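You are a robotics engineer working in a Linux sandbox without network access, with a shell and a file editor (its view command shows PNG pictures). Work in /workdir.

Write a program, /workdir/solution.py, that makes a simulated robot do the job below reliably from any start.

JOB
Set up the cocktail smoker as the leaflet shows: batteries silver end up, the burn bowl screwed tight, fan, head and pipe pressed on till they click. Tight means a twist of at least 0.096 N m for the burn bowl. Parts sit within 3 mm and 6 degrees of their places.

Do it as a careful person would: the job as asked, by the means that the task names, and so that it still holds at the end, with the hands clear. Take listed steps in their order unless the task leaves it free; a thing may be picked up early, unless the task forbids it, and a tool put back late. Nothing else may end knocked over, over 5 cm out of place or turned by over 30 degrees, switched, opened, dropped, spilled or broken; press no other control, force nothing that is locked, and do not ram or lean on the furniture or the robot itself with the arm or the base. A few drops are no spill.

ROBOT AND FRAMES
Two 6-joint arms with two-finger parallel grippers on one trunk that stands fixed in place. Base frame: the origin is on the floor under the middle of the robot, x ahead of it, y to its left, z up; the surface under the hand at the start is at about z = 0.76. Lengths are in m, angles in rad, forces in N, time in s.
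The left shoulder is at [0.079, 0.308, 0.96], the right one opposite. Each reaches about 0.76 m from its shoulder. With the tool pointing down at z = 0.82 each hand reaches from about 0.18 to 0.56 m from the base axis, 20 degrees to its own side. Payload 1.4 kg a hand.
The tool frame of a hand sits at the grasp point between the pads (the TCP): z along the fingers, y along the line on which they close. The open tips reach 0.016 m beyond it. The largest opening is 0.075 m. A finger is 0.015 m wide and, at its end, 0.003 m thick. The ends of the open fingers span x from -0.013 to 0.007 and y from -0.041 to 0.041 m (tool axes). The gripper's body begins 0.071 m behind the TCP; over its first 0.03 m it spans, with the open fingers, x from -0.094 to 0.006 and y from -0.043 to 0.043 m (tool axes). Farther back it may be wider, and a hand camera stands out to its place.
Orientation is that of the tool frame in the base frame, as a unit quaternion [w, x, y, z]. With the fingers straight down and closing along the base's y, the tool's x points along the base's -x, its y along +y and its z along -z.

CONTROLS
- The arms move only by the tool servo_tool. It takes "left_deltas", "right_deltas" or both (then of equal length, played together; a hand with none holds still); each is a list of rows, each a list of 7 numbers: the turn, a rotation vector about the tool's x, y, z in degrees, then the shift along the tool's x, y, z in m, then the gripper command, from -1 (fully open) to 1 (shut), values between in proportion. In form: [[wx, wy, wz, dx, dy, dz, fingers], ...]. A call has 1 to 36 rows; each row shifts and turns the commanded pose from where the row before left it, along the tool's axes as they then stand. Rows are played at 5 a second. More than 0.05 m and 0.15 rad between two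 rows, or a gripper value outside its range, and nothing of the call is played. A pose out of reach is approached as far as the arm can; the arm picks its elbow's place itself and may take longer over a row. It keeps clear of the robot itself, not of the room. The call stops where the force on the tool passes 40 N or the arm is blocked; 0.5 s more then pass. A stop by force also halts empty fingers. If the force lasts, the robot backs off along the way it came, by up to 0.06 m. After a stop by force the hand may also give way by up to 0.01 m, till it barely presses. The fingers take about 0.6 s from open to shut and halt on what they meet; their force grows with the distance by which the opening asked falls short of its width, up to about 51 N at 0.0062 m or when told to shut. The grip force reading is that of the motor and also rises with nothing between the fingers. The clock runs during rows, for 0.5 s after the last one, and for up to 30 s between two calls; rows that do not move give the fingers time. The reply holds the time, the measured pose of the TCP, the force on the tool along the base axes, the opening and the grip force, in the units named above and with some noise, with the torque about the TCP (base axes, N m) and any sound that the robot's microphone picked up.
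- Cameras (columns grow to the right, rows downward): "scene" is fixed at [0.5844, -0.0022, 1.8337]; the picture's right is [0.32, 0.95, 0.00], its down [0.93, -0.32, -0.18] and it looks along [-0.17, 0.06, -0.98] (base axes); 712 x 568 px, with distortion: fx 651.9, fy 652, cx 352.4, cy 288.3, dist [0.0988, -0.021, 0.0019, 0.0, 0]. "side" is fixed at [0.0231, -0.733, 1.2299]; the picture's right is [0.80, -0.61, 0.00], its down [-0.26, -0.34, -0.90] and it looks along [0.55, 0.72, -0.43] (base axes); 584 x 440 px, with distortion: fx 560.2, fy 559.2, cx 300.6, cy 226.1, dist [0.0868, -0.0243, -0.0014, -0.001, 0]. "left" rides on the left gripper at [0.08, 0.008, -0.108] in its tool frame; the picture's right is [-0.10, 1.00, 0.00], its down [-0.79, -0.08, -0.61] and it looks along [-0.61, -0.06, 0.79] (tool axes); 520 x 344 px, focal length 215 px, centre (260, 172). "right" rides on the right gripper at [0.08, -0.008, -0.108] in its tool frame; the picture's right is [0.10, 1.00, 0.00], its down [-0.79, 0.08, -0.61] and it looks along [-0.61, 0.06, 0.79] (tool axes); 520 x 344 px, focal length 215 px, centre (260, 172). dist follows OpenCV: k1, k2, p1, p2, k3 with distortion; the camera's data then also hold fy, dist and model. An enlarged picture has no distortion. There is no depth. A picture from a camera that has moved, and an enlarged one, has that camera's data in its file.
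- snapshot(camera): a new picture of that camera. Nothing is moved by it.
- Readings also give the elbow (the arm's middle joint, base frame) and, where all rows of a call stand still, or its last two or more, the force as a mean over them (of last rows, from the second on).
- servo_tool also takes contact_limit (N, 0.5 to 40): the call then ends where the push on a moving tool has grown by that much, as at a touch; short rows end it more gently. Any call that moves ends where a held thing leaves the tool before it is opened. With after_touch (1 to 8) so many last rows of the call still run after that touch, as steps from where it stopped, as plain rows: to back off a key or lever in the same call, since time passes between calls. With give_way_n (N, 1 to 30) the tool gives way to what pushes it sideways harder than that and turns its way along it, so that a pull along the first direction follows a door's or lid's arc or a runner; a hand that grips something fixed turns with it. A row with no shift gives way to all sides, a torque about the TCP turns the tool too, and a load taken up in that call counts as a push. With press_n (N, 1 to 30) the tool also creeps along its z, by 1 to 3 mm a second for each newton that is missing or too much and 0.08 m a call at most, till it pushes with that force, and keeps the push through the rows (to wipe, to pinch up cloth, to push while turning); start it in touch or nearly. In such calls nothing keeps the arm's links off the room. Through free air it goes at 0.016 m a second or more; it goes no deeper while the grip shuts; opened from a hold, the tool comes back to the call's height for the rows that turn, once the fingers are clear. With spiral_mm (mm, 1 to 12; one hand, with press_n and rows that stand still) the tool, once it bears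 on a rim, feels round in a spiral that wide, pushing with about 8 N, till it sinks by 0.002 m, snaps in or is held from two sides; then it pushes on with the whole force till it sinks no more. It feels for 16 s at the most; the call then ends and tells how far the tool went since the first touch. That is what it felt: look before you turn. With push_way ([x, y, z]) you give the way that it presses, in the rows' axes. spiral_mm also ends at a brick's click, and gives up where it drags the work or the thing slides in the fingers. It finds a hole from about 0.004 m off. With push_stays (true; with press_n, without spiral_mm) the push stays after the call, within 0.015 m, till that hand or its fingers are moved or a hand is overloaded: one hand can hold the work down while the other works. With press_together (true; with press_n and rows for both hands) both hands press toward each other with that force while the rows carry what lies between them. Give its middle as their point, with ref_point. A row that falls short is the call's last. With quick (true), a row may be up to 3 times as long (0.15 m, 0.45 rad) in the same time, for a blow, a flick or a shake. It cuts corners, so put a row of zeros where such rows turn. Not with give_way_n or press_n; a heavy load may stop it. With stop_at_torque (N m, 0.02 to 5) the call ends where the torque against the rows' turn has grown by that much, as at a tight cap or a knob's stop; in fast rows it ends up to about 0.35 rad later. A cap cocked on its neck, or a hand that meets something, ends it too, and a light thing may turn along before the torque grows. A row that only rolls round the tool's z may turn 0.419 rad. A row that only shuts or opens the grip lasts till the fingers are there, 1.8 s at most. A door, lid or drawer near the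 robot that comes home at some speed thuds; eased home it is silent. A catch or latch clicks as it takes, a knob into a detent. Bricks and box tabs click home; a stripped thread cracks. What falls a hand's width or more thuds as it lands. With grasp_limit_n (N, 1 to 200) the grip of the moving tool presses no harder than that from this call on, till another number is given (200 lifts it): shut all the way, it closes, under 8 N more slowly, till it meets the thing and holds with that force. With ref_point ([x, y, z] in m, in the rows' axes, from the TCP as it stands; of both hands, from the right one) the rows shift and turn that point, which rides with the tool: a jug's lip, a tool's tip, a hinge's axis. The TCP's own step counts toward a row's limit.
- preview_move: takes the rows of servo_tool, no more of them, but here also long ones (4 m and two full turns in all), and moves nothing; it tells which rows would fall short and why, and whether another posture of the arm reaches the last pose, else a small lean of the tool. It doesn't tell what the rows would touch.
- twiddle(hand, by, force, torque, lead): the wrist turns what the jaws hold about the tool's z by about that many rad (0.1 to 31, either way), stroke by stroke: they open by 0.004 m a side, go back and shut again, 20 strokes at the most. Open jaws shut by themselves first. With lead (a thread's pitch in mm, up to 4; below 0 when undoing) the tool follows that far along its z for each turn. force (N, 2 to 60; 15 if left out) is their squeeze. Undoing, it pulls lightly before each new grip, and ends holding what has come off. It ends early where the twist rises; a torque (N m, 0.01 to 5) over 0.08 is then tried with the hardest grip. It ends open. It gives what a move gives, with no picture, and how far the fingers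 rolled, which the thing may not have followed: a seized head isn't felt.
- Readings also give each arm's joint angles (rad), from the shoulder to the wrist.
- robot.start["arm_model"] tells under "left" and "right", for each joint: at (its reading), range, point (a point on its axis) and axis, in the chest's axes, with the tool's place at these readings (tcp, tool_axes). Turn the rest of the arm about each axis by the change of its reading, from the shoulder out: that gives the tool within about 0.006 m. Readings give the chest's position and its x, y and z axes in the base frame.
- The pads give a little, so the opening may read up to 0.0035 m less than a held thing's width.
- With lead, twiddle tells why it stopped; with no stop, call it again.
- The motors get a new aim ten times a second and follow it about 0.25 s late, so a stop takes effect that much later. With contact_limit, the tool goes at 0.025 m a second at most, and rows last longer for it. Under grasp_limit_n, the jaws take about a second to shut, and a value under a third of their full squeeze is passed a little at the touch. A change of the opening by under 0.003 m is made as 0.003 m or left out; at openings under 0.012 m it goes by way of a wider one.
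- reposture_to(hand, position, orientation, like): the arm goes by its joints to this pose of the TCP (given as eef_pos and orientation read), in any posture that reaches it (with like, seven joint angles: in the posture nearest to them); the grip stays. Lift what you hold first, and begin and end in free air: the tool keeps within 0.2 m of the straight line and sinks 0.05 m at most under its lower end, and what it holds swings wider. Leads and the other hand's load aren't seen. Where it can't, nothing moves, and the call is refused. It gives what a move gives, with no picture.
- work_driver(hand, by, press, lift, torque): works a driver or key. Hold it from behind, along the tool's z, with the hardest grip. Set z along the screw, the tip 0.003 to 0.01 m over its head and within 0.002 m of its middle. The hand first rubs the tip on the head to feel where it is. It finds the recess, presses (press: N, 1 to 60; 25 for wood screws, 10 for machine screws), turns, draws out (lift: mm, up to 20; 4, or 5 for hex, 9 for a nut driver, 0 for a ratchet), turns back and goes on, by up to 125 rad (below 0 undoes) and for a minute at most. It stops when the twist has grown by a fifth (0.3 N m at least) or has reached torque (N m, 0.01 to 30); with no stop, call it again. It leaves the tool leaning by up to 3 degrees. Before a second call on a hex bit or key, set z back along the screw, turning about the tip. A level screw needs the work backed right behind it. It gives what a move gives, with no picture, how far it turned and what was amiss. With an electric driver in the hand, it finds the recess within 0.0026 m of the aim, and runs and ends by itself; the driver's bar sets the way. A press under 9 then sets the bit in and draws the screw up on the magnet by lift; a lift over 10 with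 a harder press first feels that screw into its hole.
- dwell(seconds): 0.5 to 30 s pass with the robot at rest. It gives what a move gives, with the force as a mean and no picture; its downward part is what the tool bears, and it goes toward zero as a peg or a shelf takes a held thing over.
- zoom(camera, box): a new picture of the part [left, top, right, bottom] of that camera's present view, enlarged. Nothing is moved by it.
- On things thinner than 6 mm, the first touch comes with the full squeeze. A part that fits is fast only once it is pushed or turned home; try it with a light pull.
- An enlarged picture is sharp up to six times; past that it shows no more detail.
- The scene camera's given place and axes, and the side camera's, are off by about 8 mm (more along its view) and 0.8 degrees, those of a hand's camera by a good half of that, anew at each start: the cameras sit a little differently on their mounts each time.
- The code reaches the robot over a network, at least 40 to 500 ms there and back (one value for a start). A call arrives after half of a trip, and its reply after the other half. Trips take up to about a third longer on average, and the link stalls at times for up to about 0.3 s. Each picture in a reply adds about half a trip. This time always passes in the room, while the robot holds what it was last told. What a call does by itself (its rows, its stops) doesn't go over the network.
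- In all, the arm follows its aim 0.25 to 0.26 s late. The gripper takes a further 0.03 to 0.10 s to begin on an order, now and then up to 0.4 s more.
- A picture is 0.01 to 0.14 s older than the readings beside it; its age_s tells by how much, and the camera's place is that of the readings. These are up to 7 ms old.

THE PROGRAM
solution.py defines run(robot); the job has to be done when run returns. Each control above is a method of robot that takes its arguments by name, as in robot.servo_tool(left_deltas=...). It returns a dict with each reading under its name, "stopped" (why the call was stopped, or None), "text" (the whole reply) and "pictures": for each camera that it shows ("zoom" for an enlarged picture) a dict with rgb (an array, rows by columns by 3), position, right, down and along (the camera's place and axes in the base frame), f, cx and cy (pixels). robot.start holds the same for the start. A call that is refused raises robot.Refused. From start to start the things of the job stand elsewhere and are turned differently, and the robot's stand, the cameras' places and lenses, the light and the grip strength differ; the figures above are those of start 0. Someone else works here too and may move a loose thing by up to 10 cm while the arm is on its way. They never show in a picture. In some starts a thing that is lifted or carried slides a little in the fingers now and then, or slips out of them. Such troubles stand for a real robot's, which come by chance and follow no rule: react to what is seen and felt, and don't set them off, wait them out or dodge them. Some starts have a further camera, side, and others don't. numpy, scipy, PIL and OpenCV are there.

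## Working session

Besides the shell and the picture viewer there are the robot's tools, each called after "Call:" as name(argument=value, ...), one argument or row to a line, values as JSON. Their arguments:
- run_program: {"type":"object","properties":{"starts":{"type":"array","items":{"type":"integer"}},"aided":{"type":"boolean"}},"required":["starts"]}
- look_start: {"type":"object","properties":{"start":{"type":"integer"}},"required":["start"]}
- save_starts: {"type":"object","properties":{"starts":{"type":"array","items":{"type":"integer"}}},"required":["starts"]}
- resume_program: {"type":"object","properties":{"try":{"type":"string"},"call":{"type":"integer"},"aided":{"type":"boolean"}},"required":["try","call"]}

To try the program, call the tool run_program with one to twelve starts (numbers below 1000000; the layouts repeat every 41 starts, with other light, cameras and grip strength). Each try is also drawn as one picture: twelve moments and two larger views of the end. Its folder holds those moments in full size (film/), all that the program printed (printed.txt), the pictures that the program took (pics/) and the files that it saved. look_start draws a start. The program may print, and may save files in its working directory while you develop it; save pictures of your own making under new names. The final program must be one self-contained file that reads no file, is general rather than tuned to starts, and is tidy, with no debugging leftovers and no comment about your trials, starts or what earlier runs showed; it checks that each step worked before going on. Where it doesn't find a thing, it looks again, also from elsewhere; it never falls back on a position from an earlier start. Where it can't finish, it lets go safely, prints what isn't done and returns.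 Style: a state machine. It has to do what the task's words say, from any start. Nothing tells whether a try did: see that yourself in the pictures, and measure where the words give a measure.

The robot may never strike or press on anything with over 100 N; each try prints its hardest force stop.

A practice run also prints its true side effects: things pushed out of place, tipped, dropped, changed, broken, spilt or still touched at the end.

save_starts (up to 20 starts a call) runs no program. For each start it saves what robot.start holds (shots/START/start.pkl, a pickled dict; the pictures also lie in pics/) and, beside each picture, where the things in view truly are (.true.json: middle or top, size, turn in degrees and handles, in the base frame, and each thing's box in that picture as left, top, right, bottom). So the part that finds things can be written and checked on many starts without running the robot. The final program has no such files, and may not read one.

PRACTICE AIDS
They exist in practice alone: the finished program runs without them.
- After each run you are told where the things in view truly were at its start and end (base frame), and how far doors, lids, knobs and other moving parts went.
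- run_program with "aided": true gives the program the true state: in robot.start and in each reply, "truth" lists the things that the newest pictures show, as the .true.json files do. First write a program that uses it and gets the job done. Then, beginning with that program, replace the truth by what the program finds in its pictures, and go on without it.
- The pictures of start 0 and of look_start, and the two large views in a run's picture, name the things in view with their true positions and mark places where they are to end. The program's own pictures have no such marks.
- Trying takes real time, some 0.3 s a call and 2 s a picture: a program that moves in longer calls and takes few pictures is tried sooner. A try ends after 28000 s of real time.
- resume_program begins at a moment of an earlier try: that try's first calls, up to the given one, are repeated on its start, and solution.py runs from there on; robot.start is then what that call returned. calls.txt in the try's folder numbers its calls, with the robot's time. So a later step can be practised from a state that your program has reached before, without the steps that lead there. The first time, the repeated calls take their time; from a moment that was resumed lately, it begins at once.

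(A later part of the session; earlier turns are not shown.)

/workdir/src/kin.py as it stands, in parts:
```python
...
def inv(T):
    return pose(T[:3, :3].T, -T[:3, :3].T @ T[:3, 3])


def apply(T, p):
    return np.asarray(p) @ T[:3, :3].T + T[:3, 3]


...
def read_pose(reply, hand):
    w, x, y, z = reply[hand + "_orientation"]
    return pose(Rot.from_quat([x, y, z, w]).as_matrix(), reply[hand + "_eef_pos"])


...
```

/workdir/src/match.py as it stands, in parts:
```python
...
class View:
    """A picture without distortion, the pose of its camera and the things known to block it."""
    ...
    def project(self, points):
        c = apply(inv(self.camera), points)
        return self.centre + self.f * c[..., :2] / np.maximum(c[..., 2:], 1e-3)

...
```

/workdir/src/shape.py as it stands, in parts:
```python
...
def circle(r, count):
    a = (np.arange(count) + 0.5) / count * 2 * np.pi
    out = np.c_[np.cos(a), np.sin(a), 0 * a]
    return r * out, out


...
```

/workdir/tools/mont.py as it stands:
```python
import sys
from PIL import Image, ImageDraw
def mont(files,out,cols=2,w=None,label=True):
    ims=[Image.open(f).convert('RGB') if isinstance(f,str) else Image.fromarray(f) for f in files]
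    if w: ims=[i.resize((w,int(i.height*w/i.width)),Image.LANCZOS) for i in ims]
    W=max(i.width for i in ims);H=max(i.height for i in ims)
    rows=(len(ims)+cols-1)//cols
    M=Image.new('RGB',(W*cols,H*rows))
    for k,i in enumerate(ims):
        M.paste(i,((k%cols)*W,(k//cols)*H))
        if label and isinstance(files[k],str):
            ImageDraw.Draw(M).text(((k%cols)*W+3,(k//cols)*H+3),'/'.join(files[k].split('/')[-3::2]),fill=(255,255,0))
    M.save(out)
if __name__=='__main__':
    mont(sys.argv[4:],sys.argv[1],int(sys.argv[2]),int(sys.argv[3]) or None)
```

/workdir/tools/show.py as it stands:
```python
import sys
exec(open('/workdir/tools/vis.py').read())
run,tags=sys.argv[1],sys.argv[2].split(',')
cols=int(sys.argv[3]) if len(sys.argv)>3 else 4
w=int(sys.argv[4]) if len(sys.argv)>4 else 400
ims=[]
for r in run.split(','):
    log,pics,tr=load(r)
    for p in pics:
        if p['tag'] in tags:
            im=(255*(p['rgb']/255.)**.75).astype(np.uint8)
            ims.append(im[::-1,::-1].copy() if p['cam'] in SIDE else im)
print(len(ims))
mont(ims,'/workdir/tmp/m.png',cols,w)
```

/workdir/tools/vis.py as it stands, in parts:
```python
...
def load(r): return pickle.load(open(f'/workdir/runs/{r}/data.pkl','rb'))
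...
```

View /workdir/tmp/m.png

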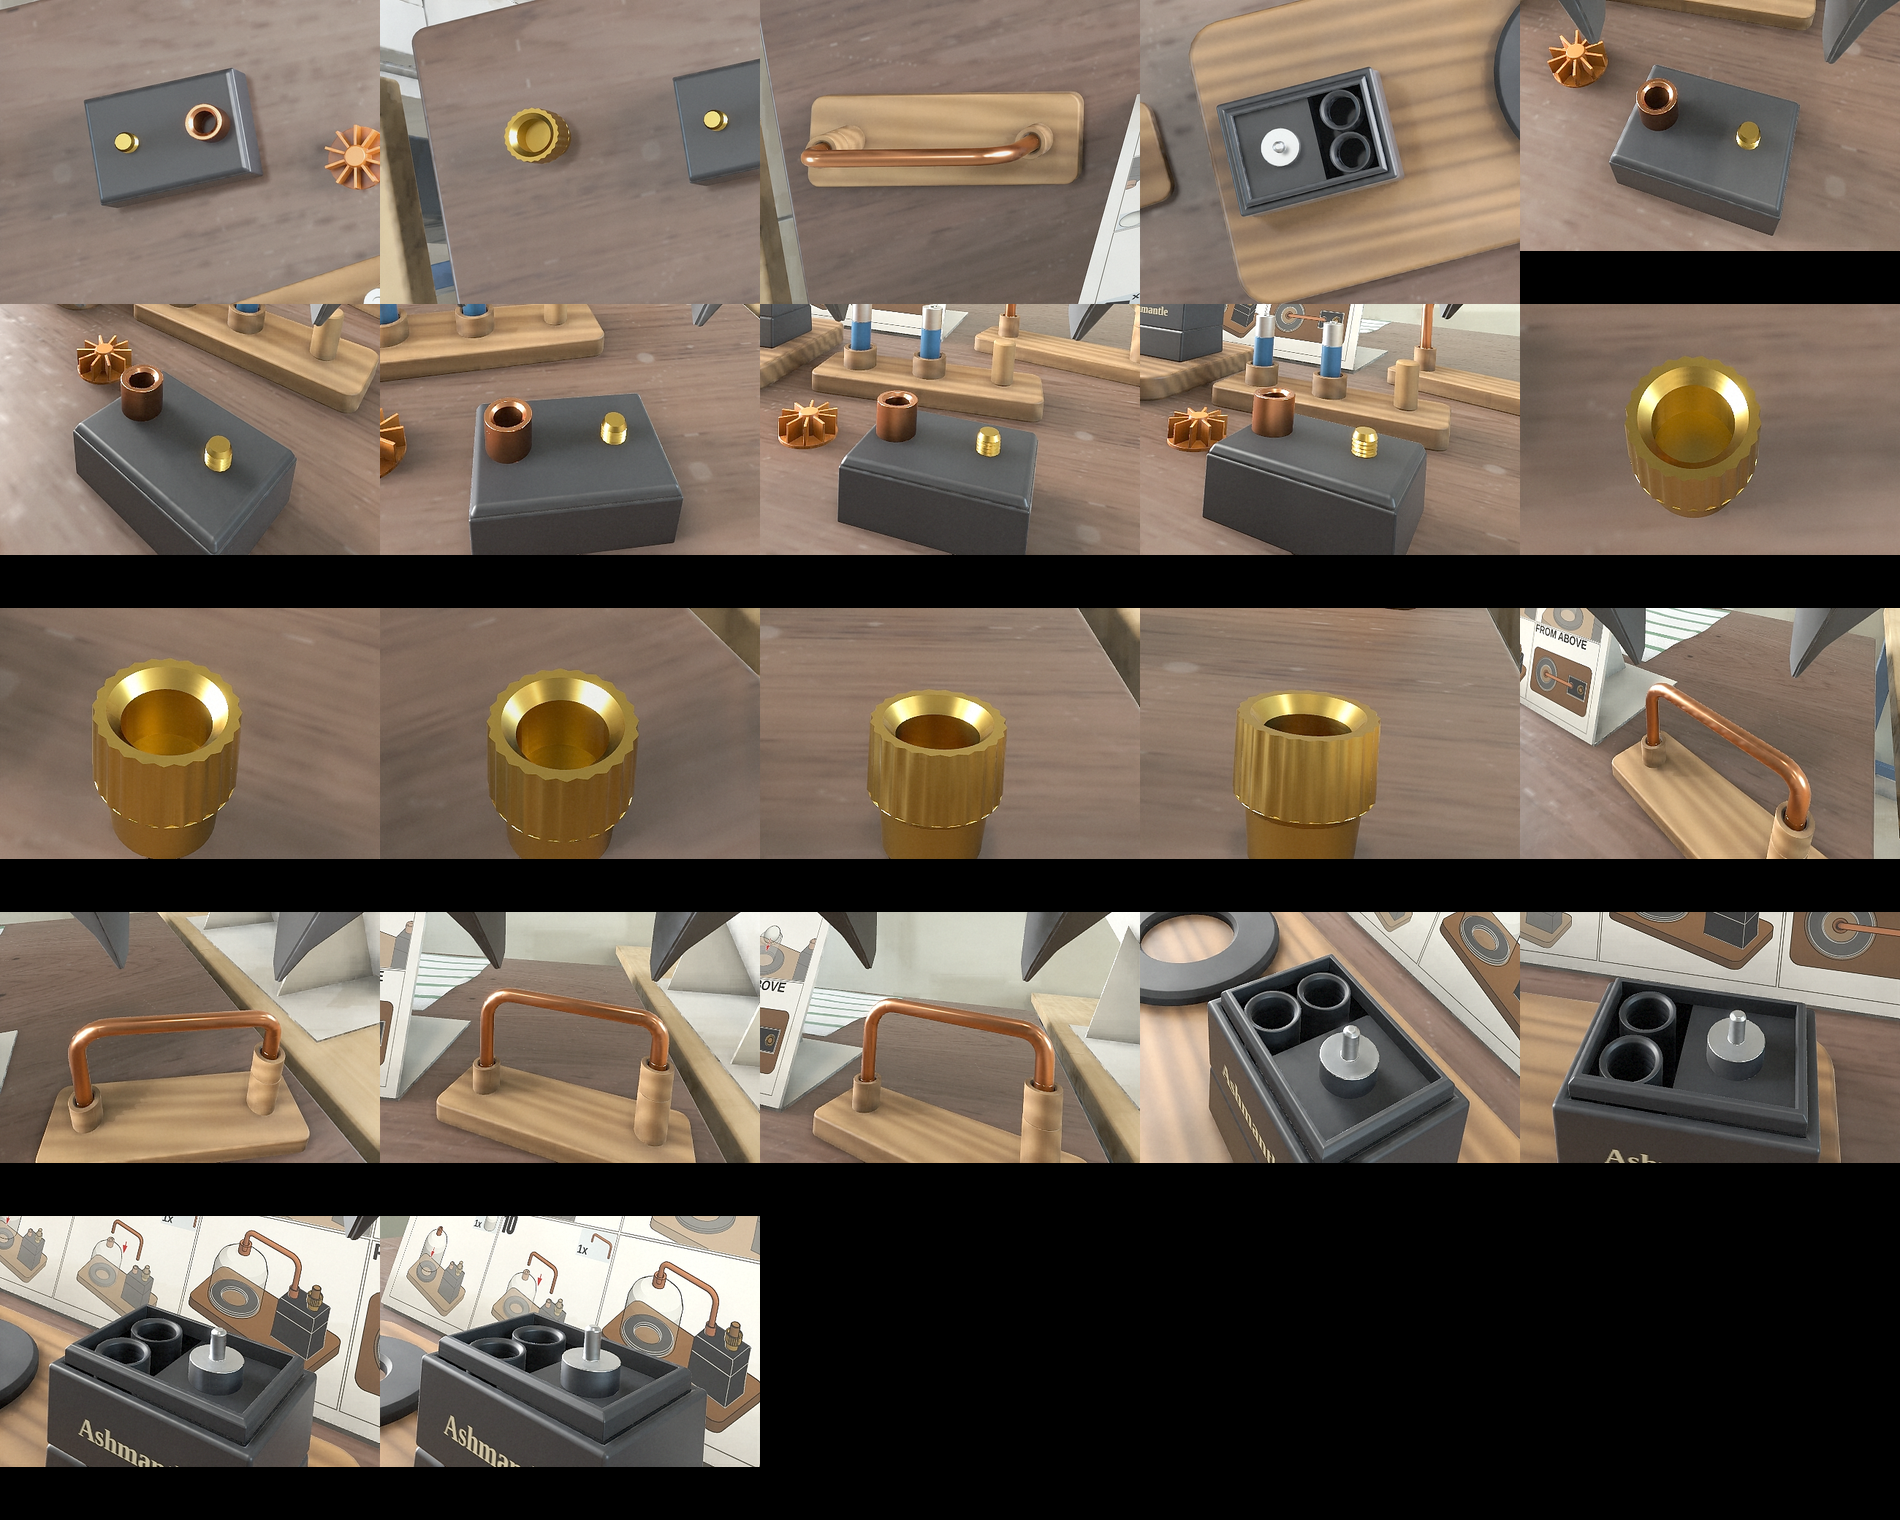

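```bash
cd /workdir && python tools/show.py 006_start0 "rocks glass,ice ball,smoke dome,knob" 5 380; cp tmp/m.png tmp/m1.png; python tools/show.py 006_start0 "fing,profile" 5 380
```

```text
17
20
```

View /workdir/tmp/m1.png

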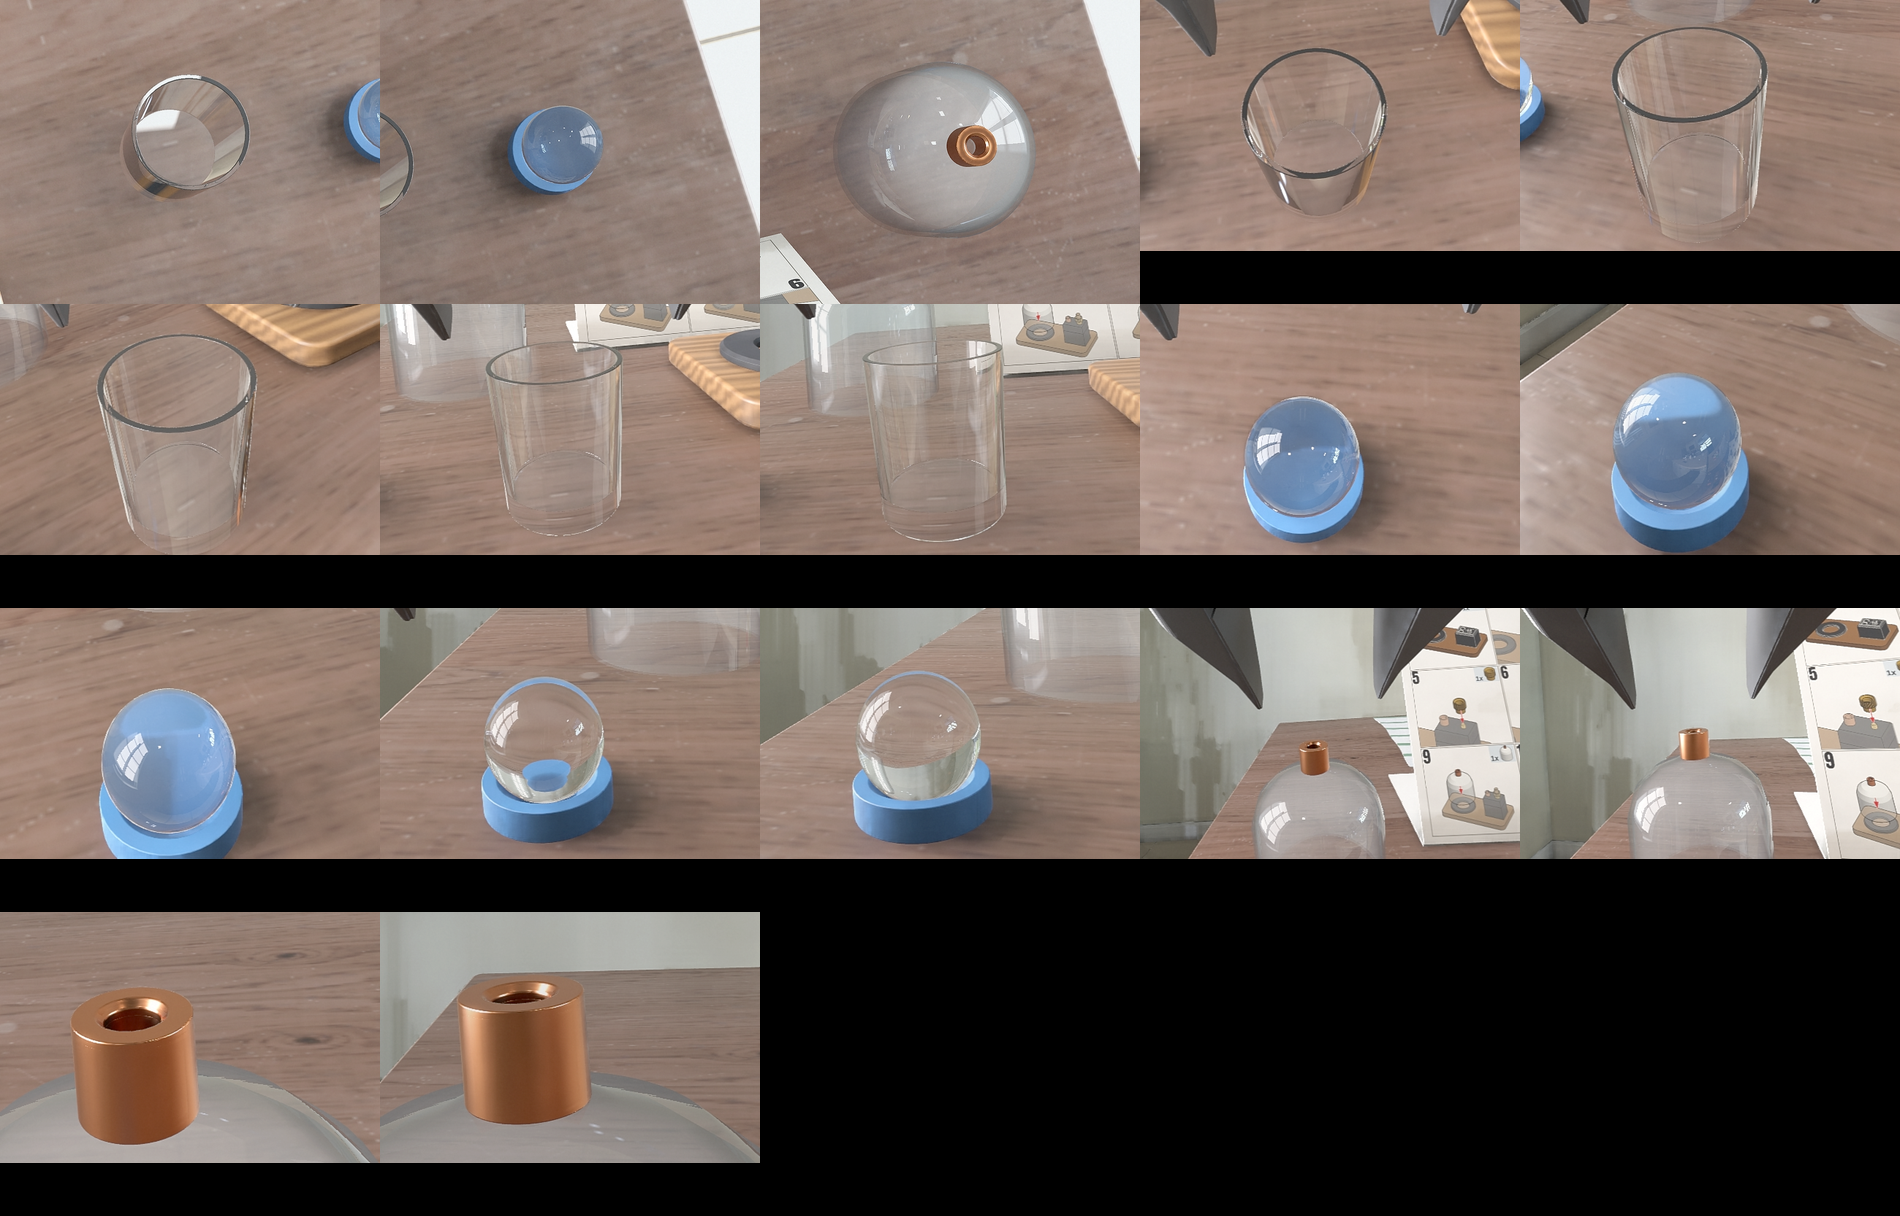

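View /workdir/tmp/m.png

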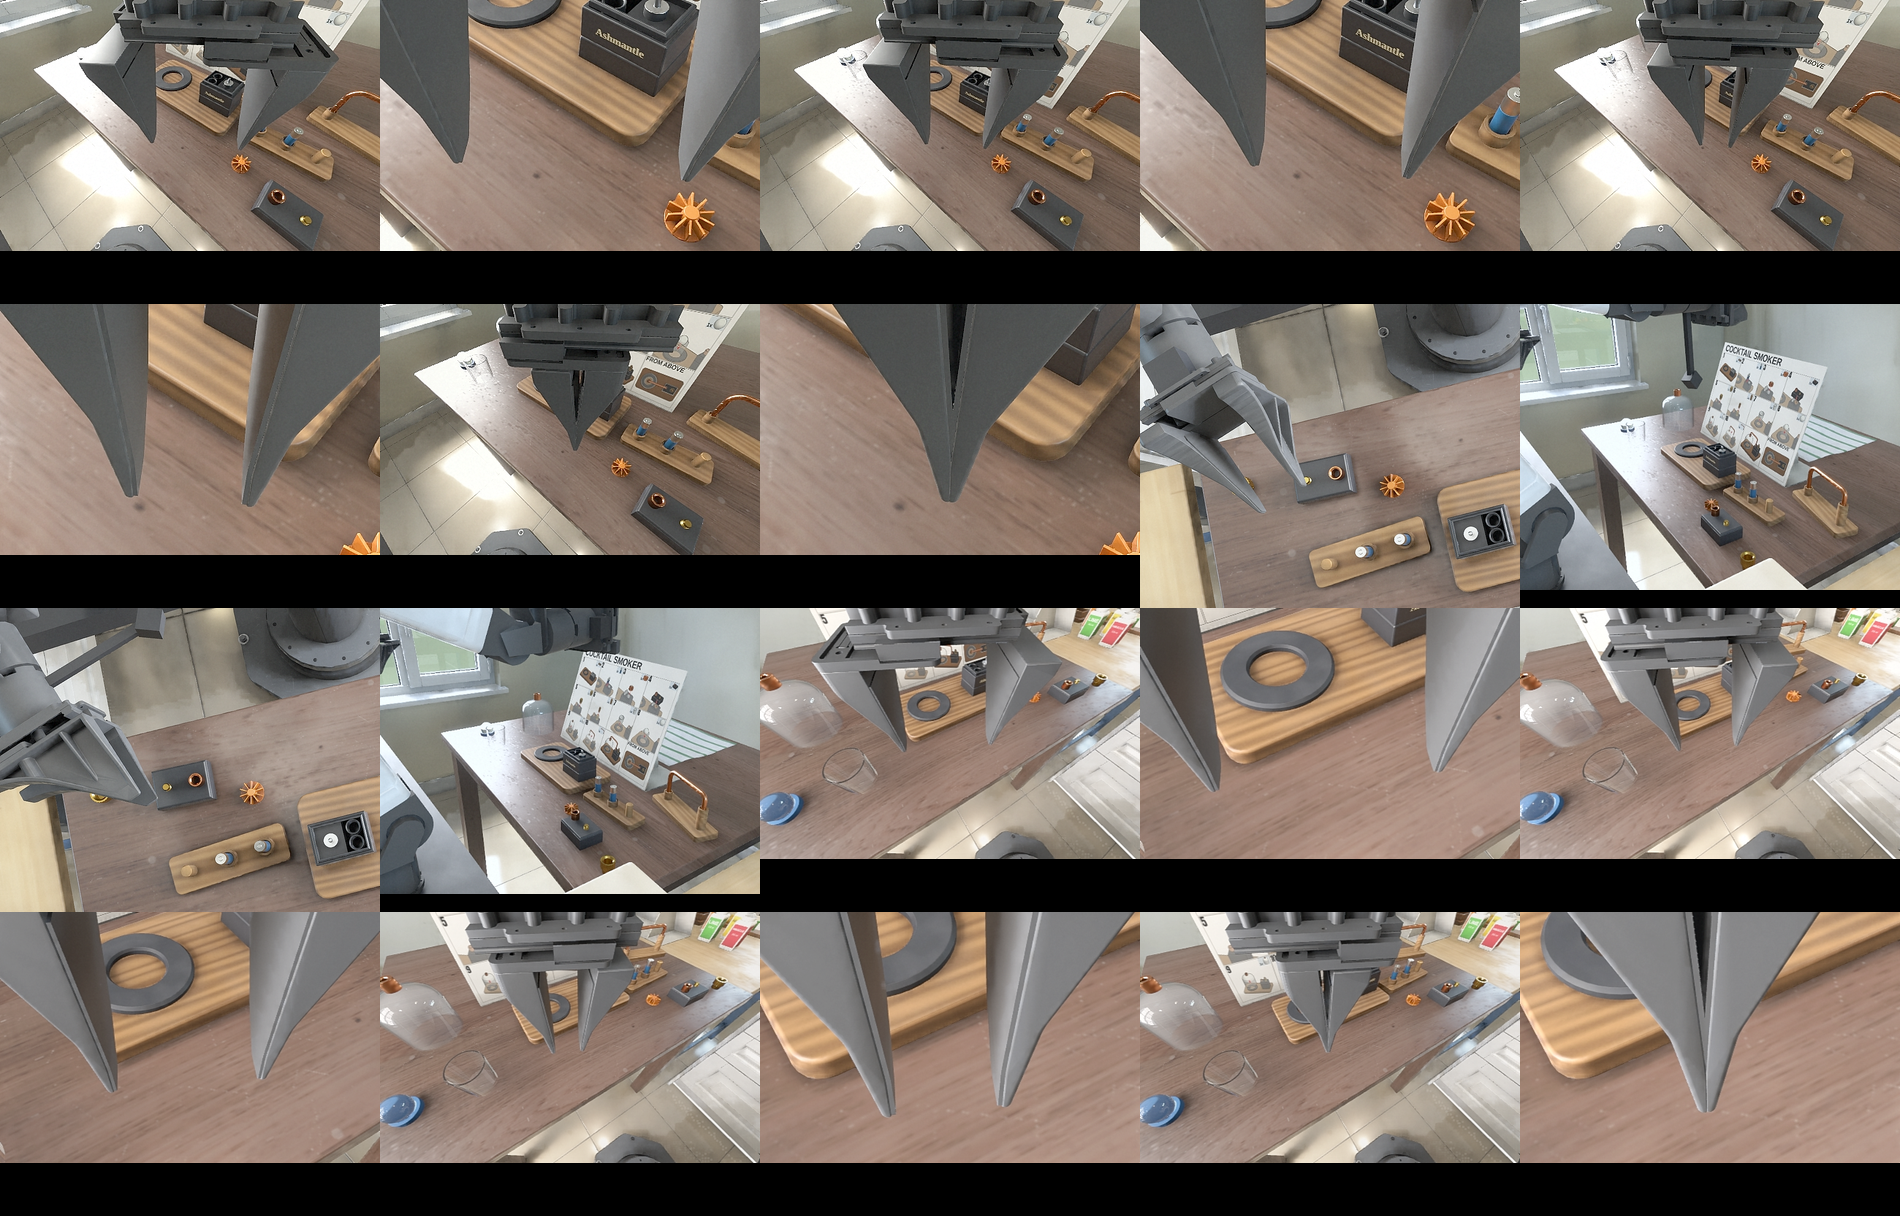

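```bash
cd /workdir && cat > tools/prof.py <<'E'
exec(open('/workdir/tools/vis.py').read())
ims=[]
for r in ['006_start0','006_start2']:
    log,pics,tr=load(r)
    for p in pics:
        if p['tag']=='profile' and p['cam']=='scene':
            v=View(p);T=read_pose(p['read'],'right')
            im=(255*(p['rgb']/255.)**.7).astype(np.uint8);im=cv2.resize(im,None,fx=1.4,fy=1.4,interpolation=cv2.INTER_CUBIC)
            for x in range(-100,101,20):
                for z in range(-120,21,20):
                    for P in ([x,0,z],[0,x,z]):
                        u=v.project(apply(T,np.array(P)*1e-3))*1.4
                        cv2.circle(im,(int(u[0]),int(u[1])),2 if x or z else 4,(255,0,0) if P[1]==0 else (0,255,0),-1)
            ims.append(im); print(p['read']['right_grip_width'],apply(inv(T),v.eye))
mont(ims,'/workdir/tmp/m.png',2)
E
python tools/prof.py
```

```text
0.0378 [-0.6758  0.166   0.155 ]
0.0378 [0.1534 0.6709 0.1686]
0.0381 [-0.7026  0.3697 -0.2233]
0.0381 [ 0.3616  0.7047 -0.2131]
```

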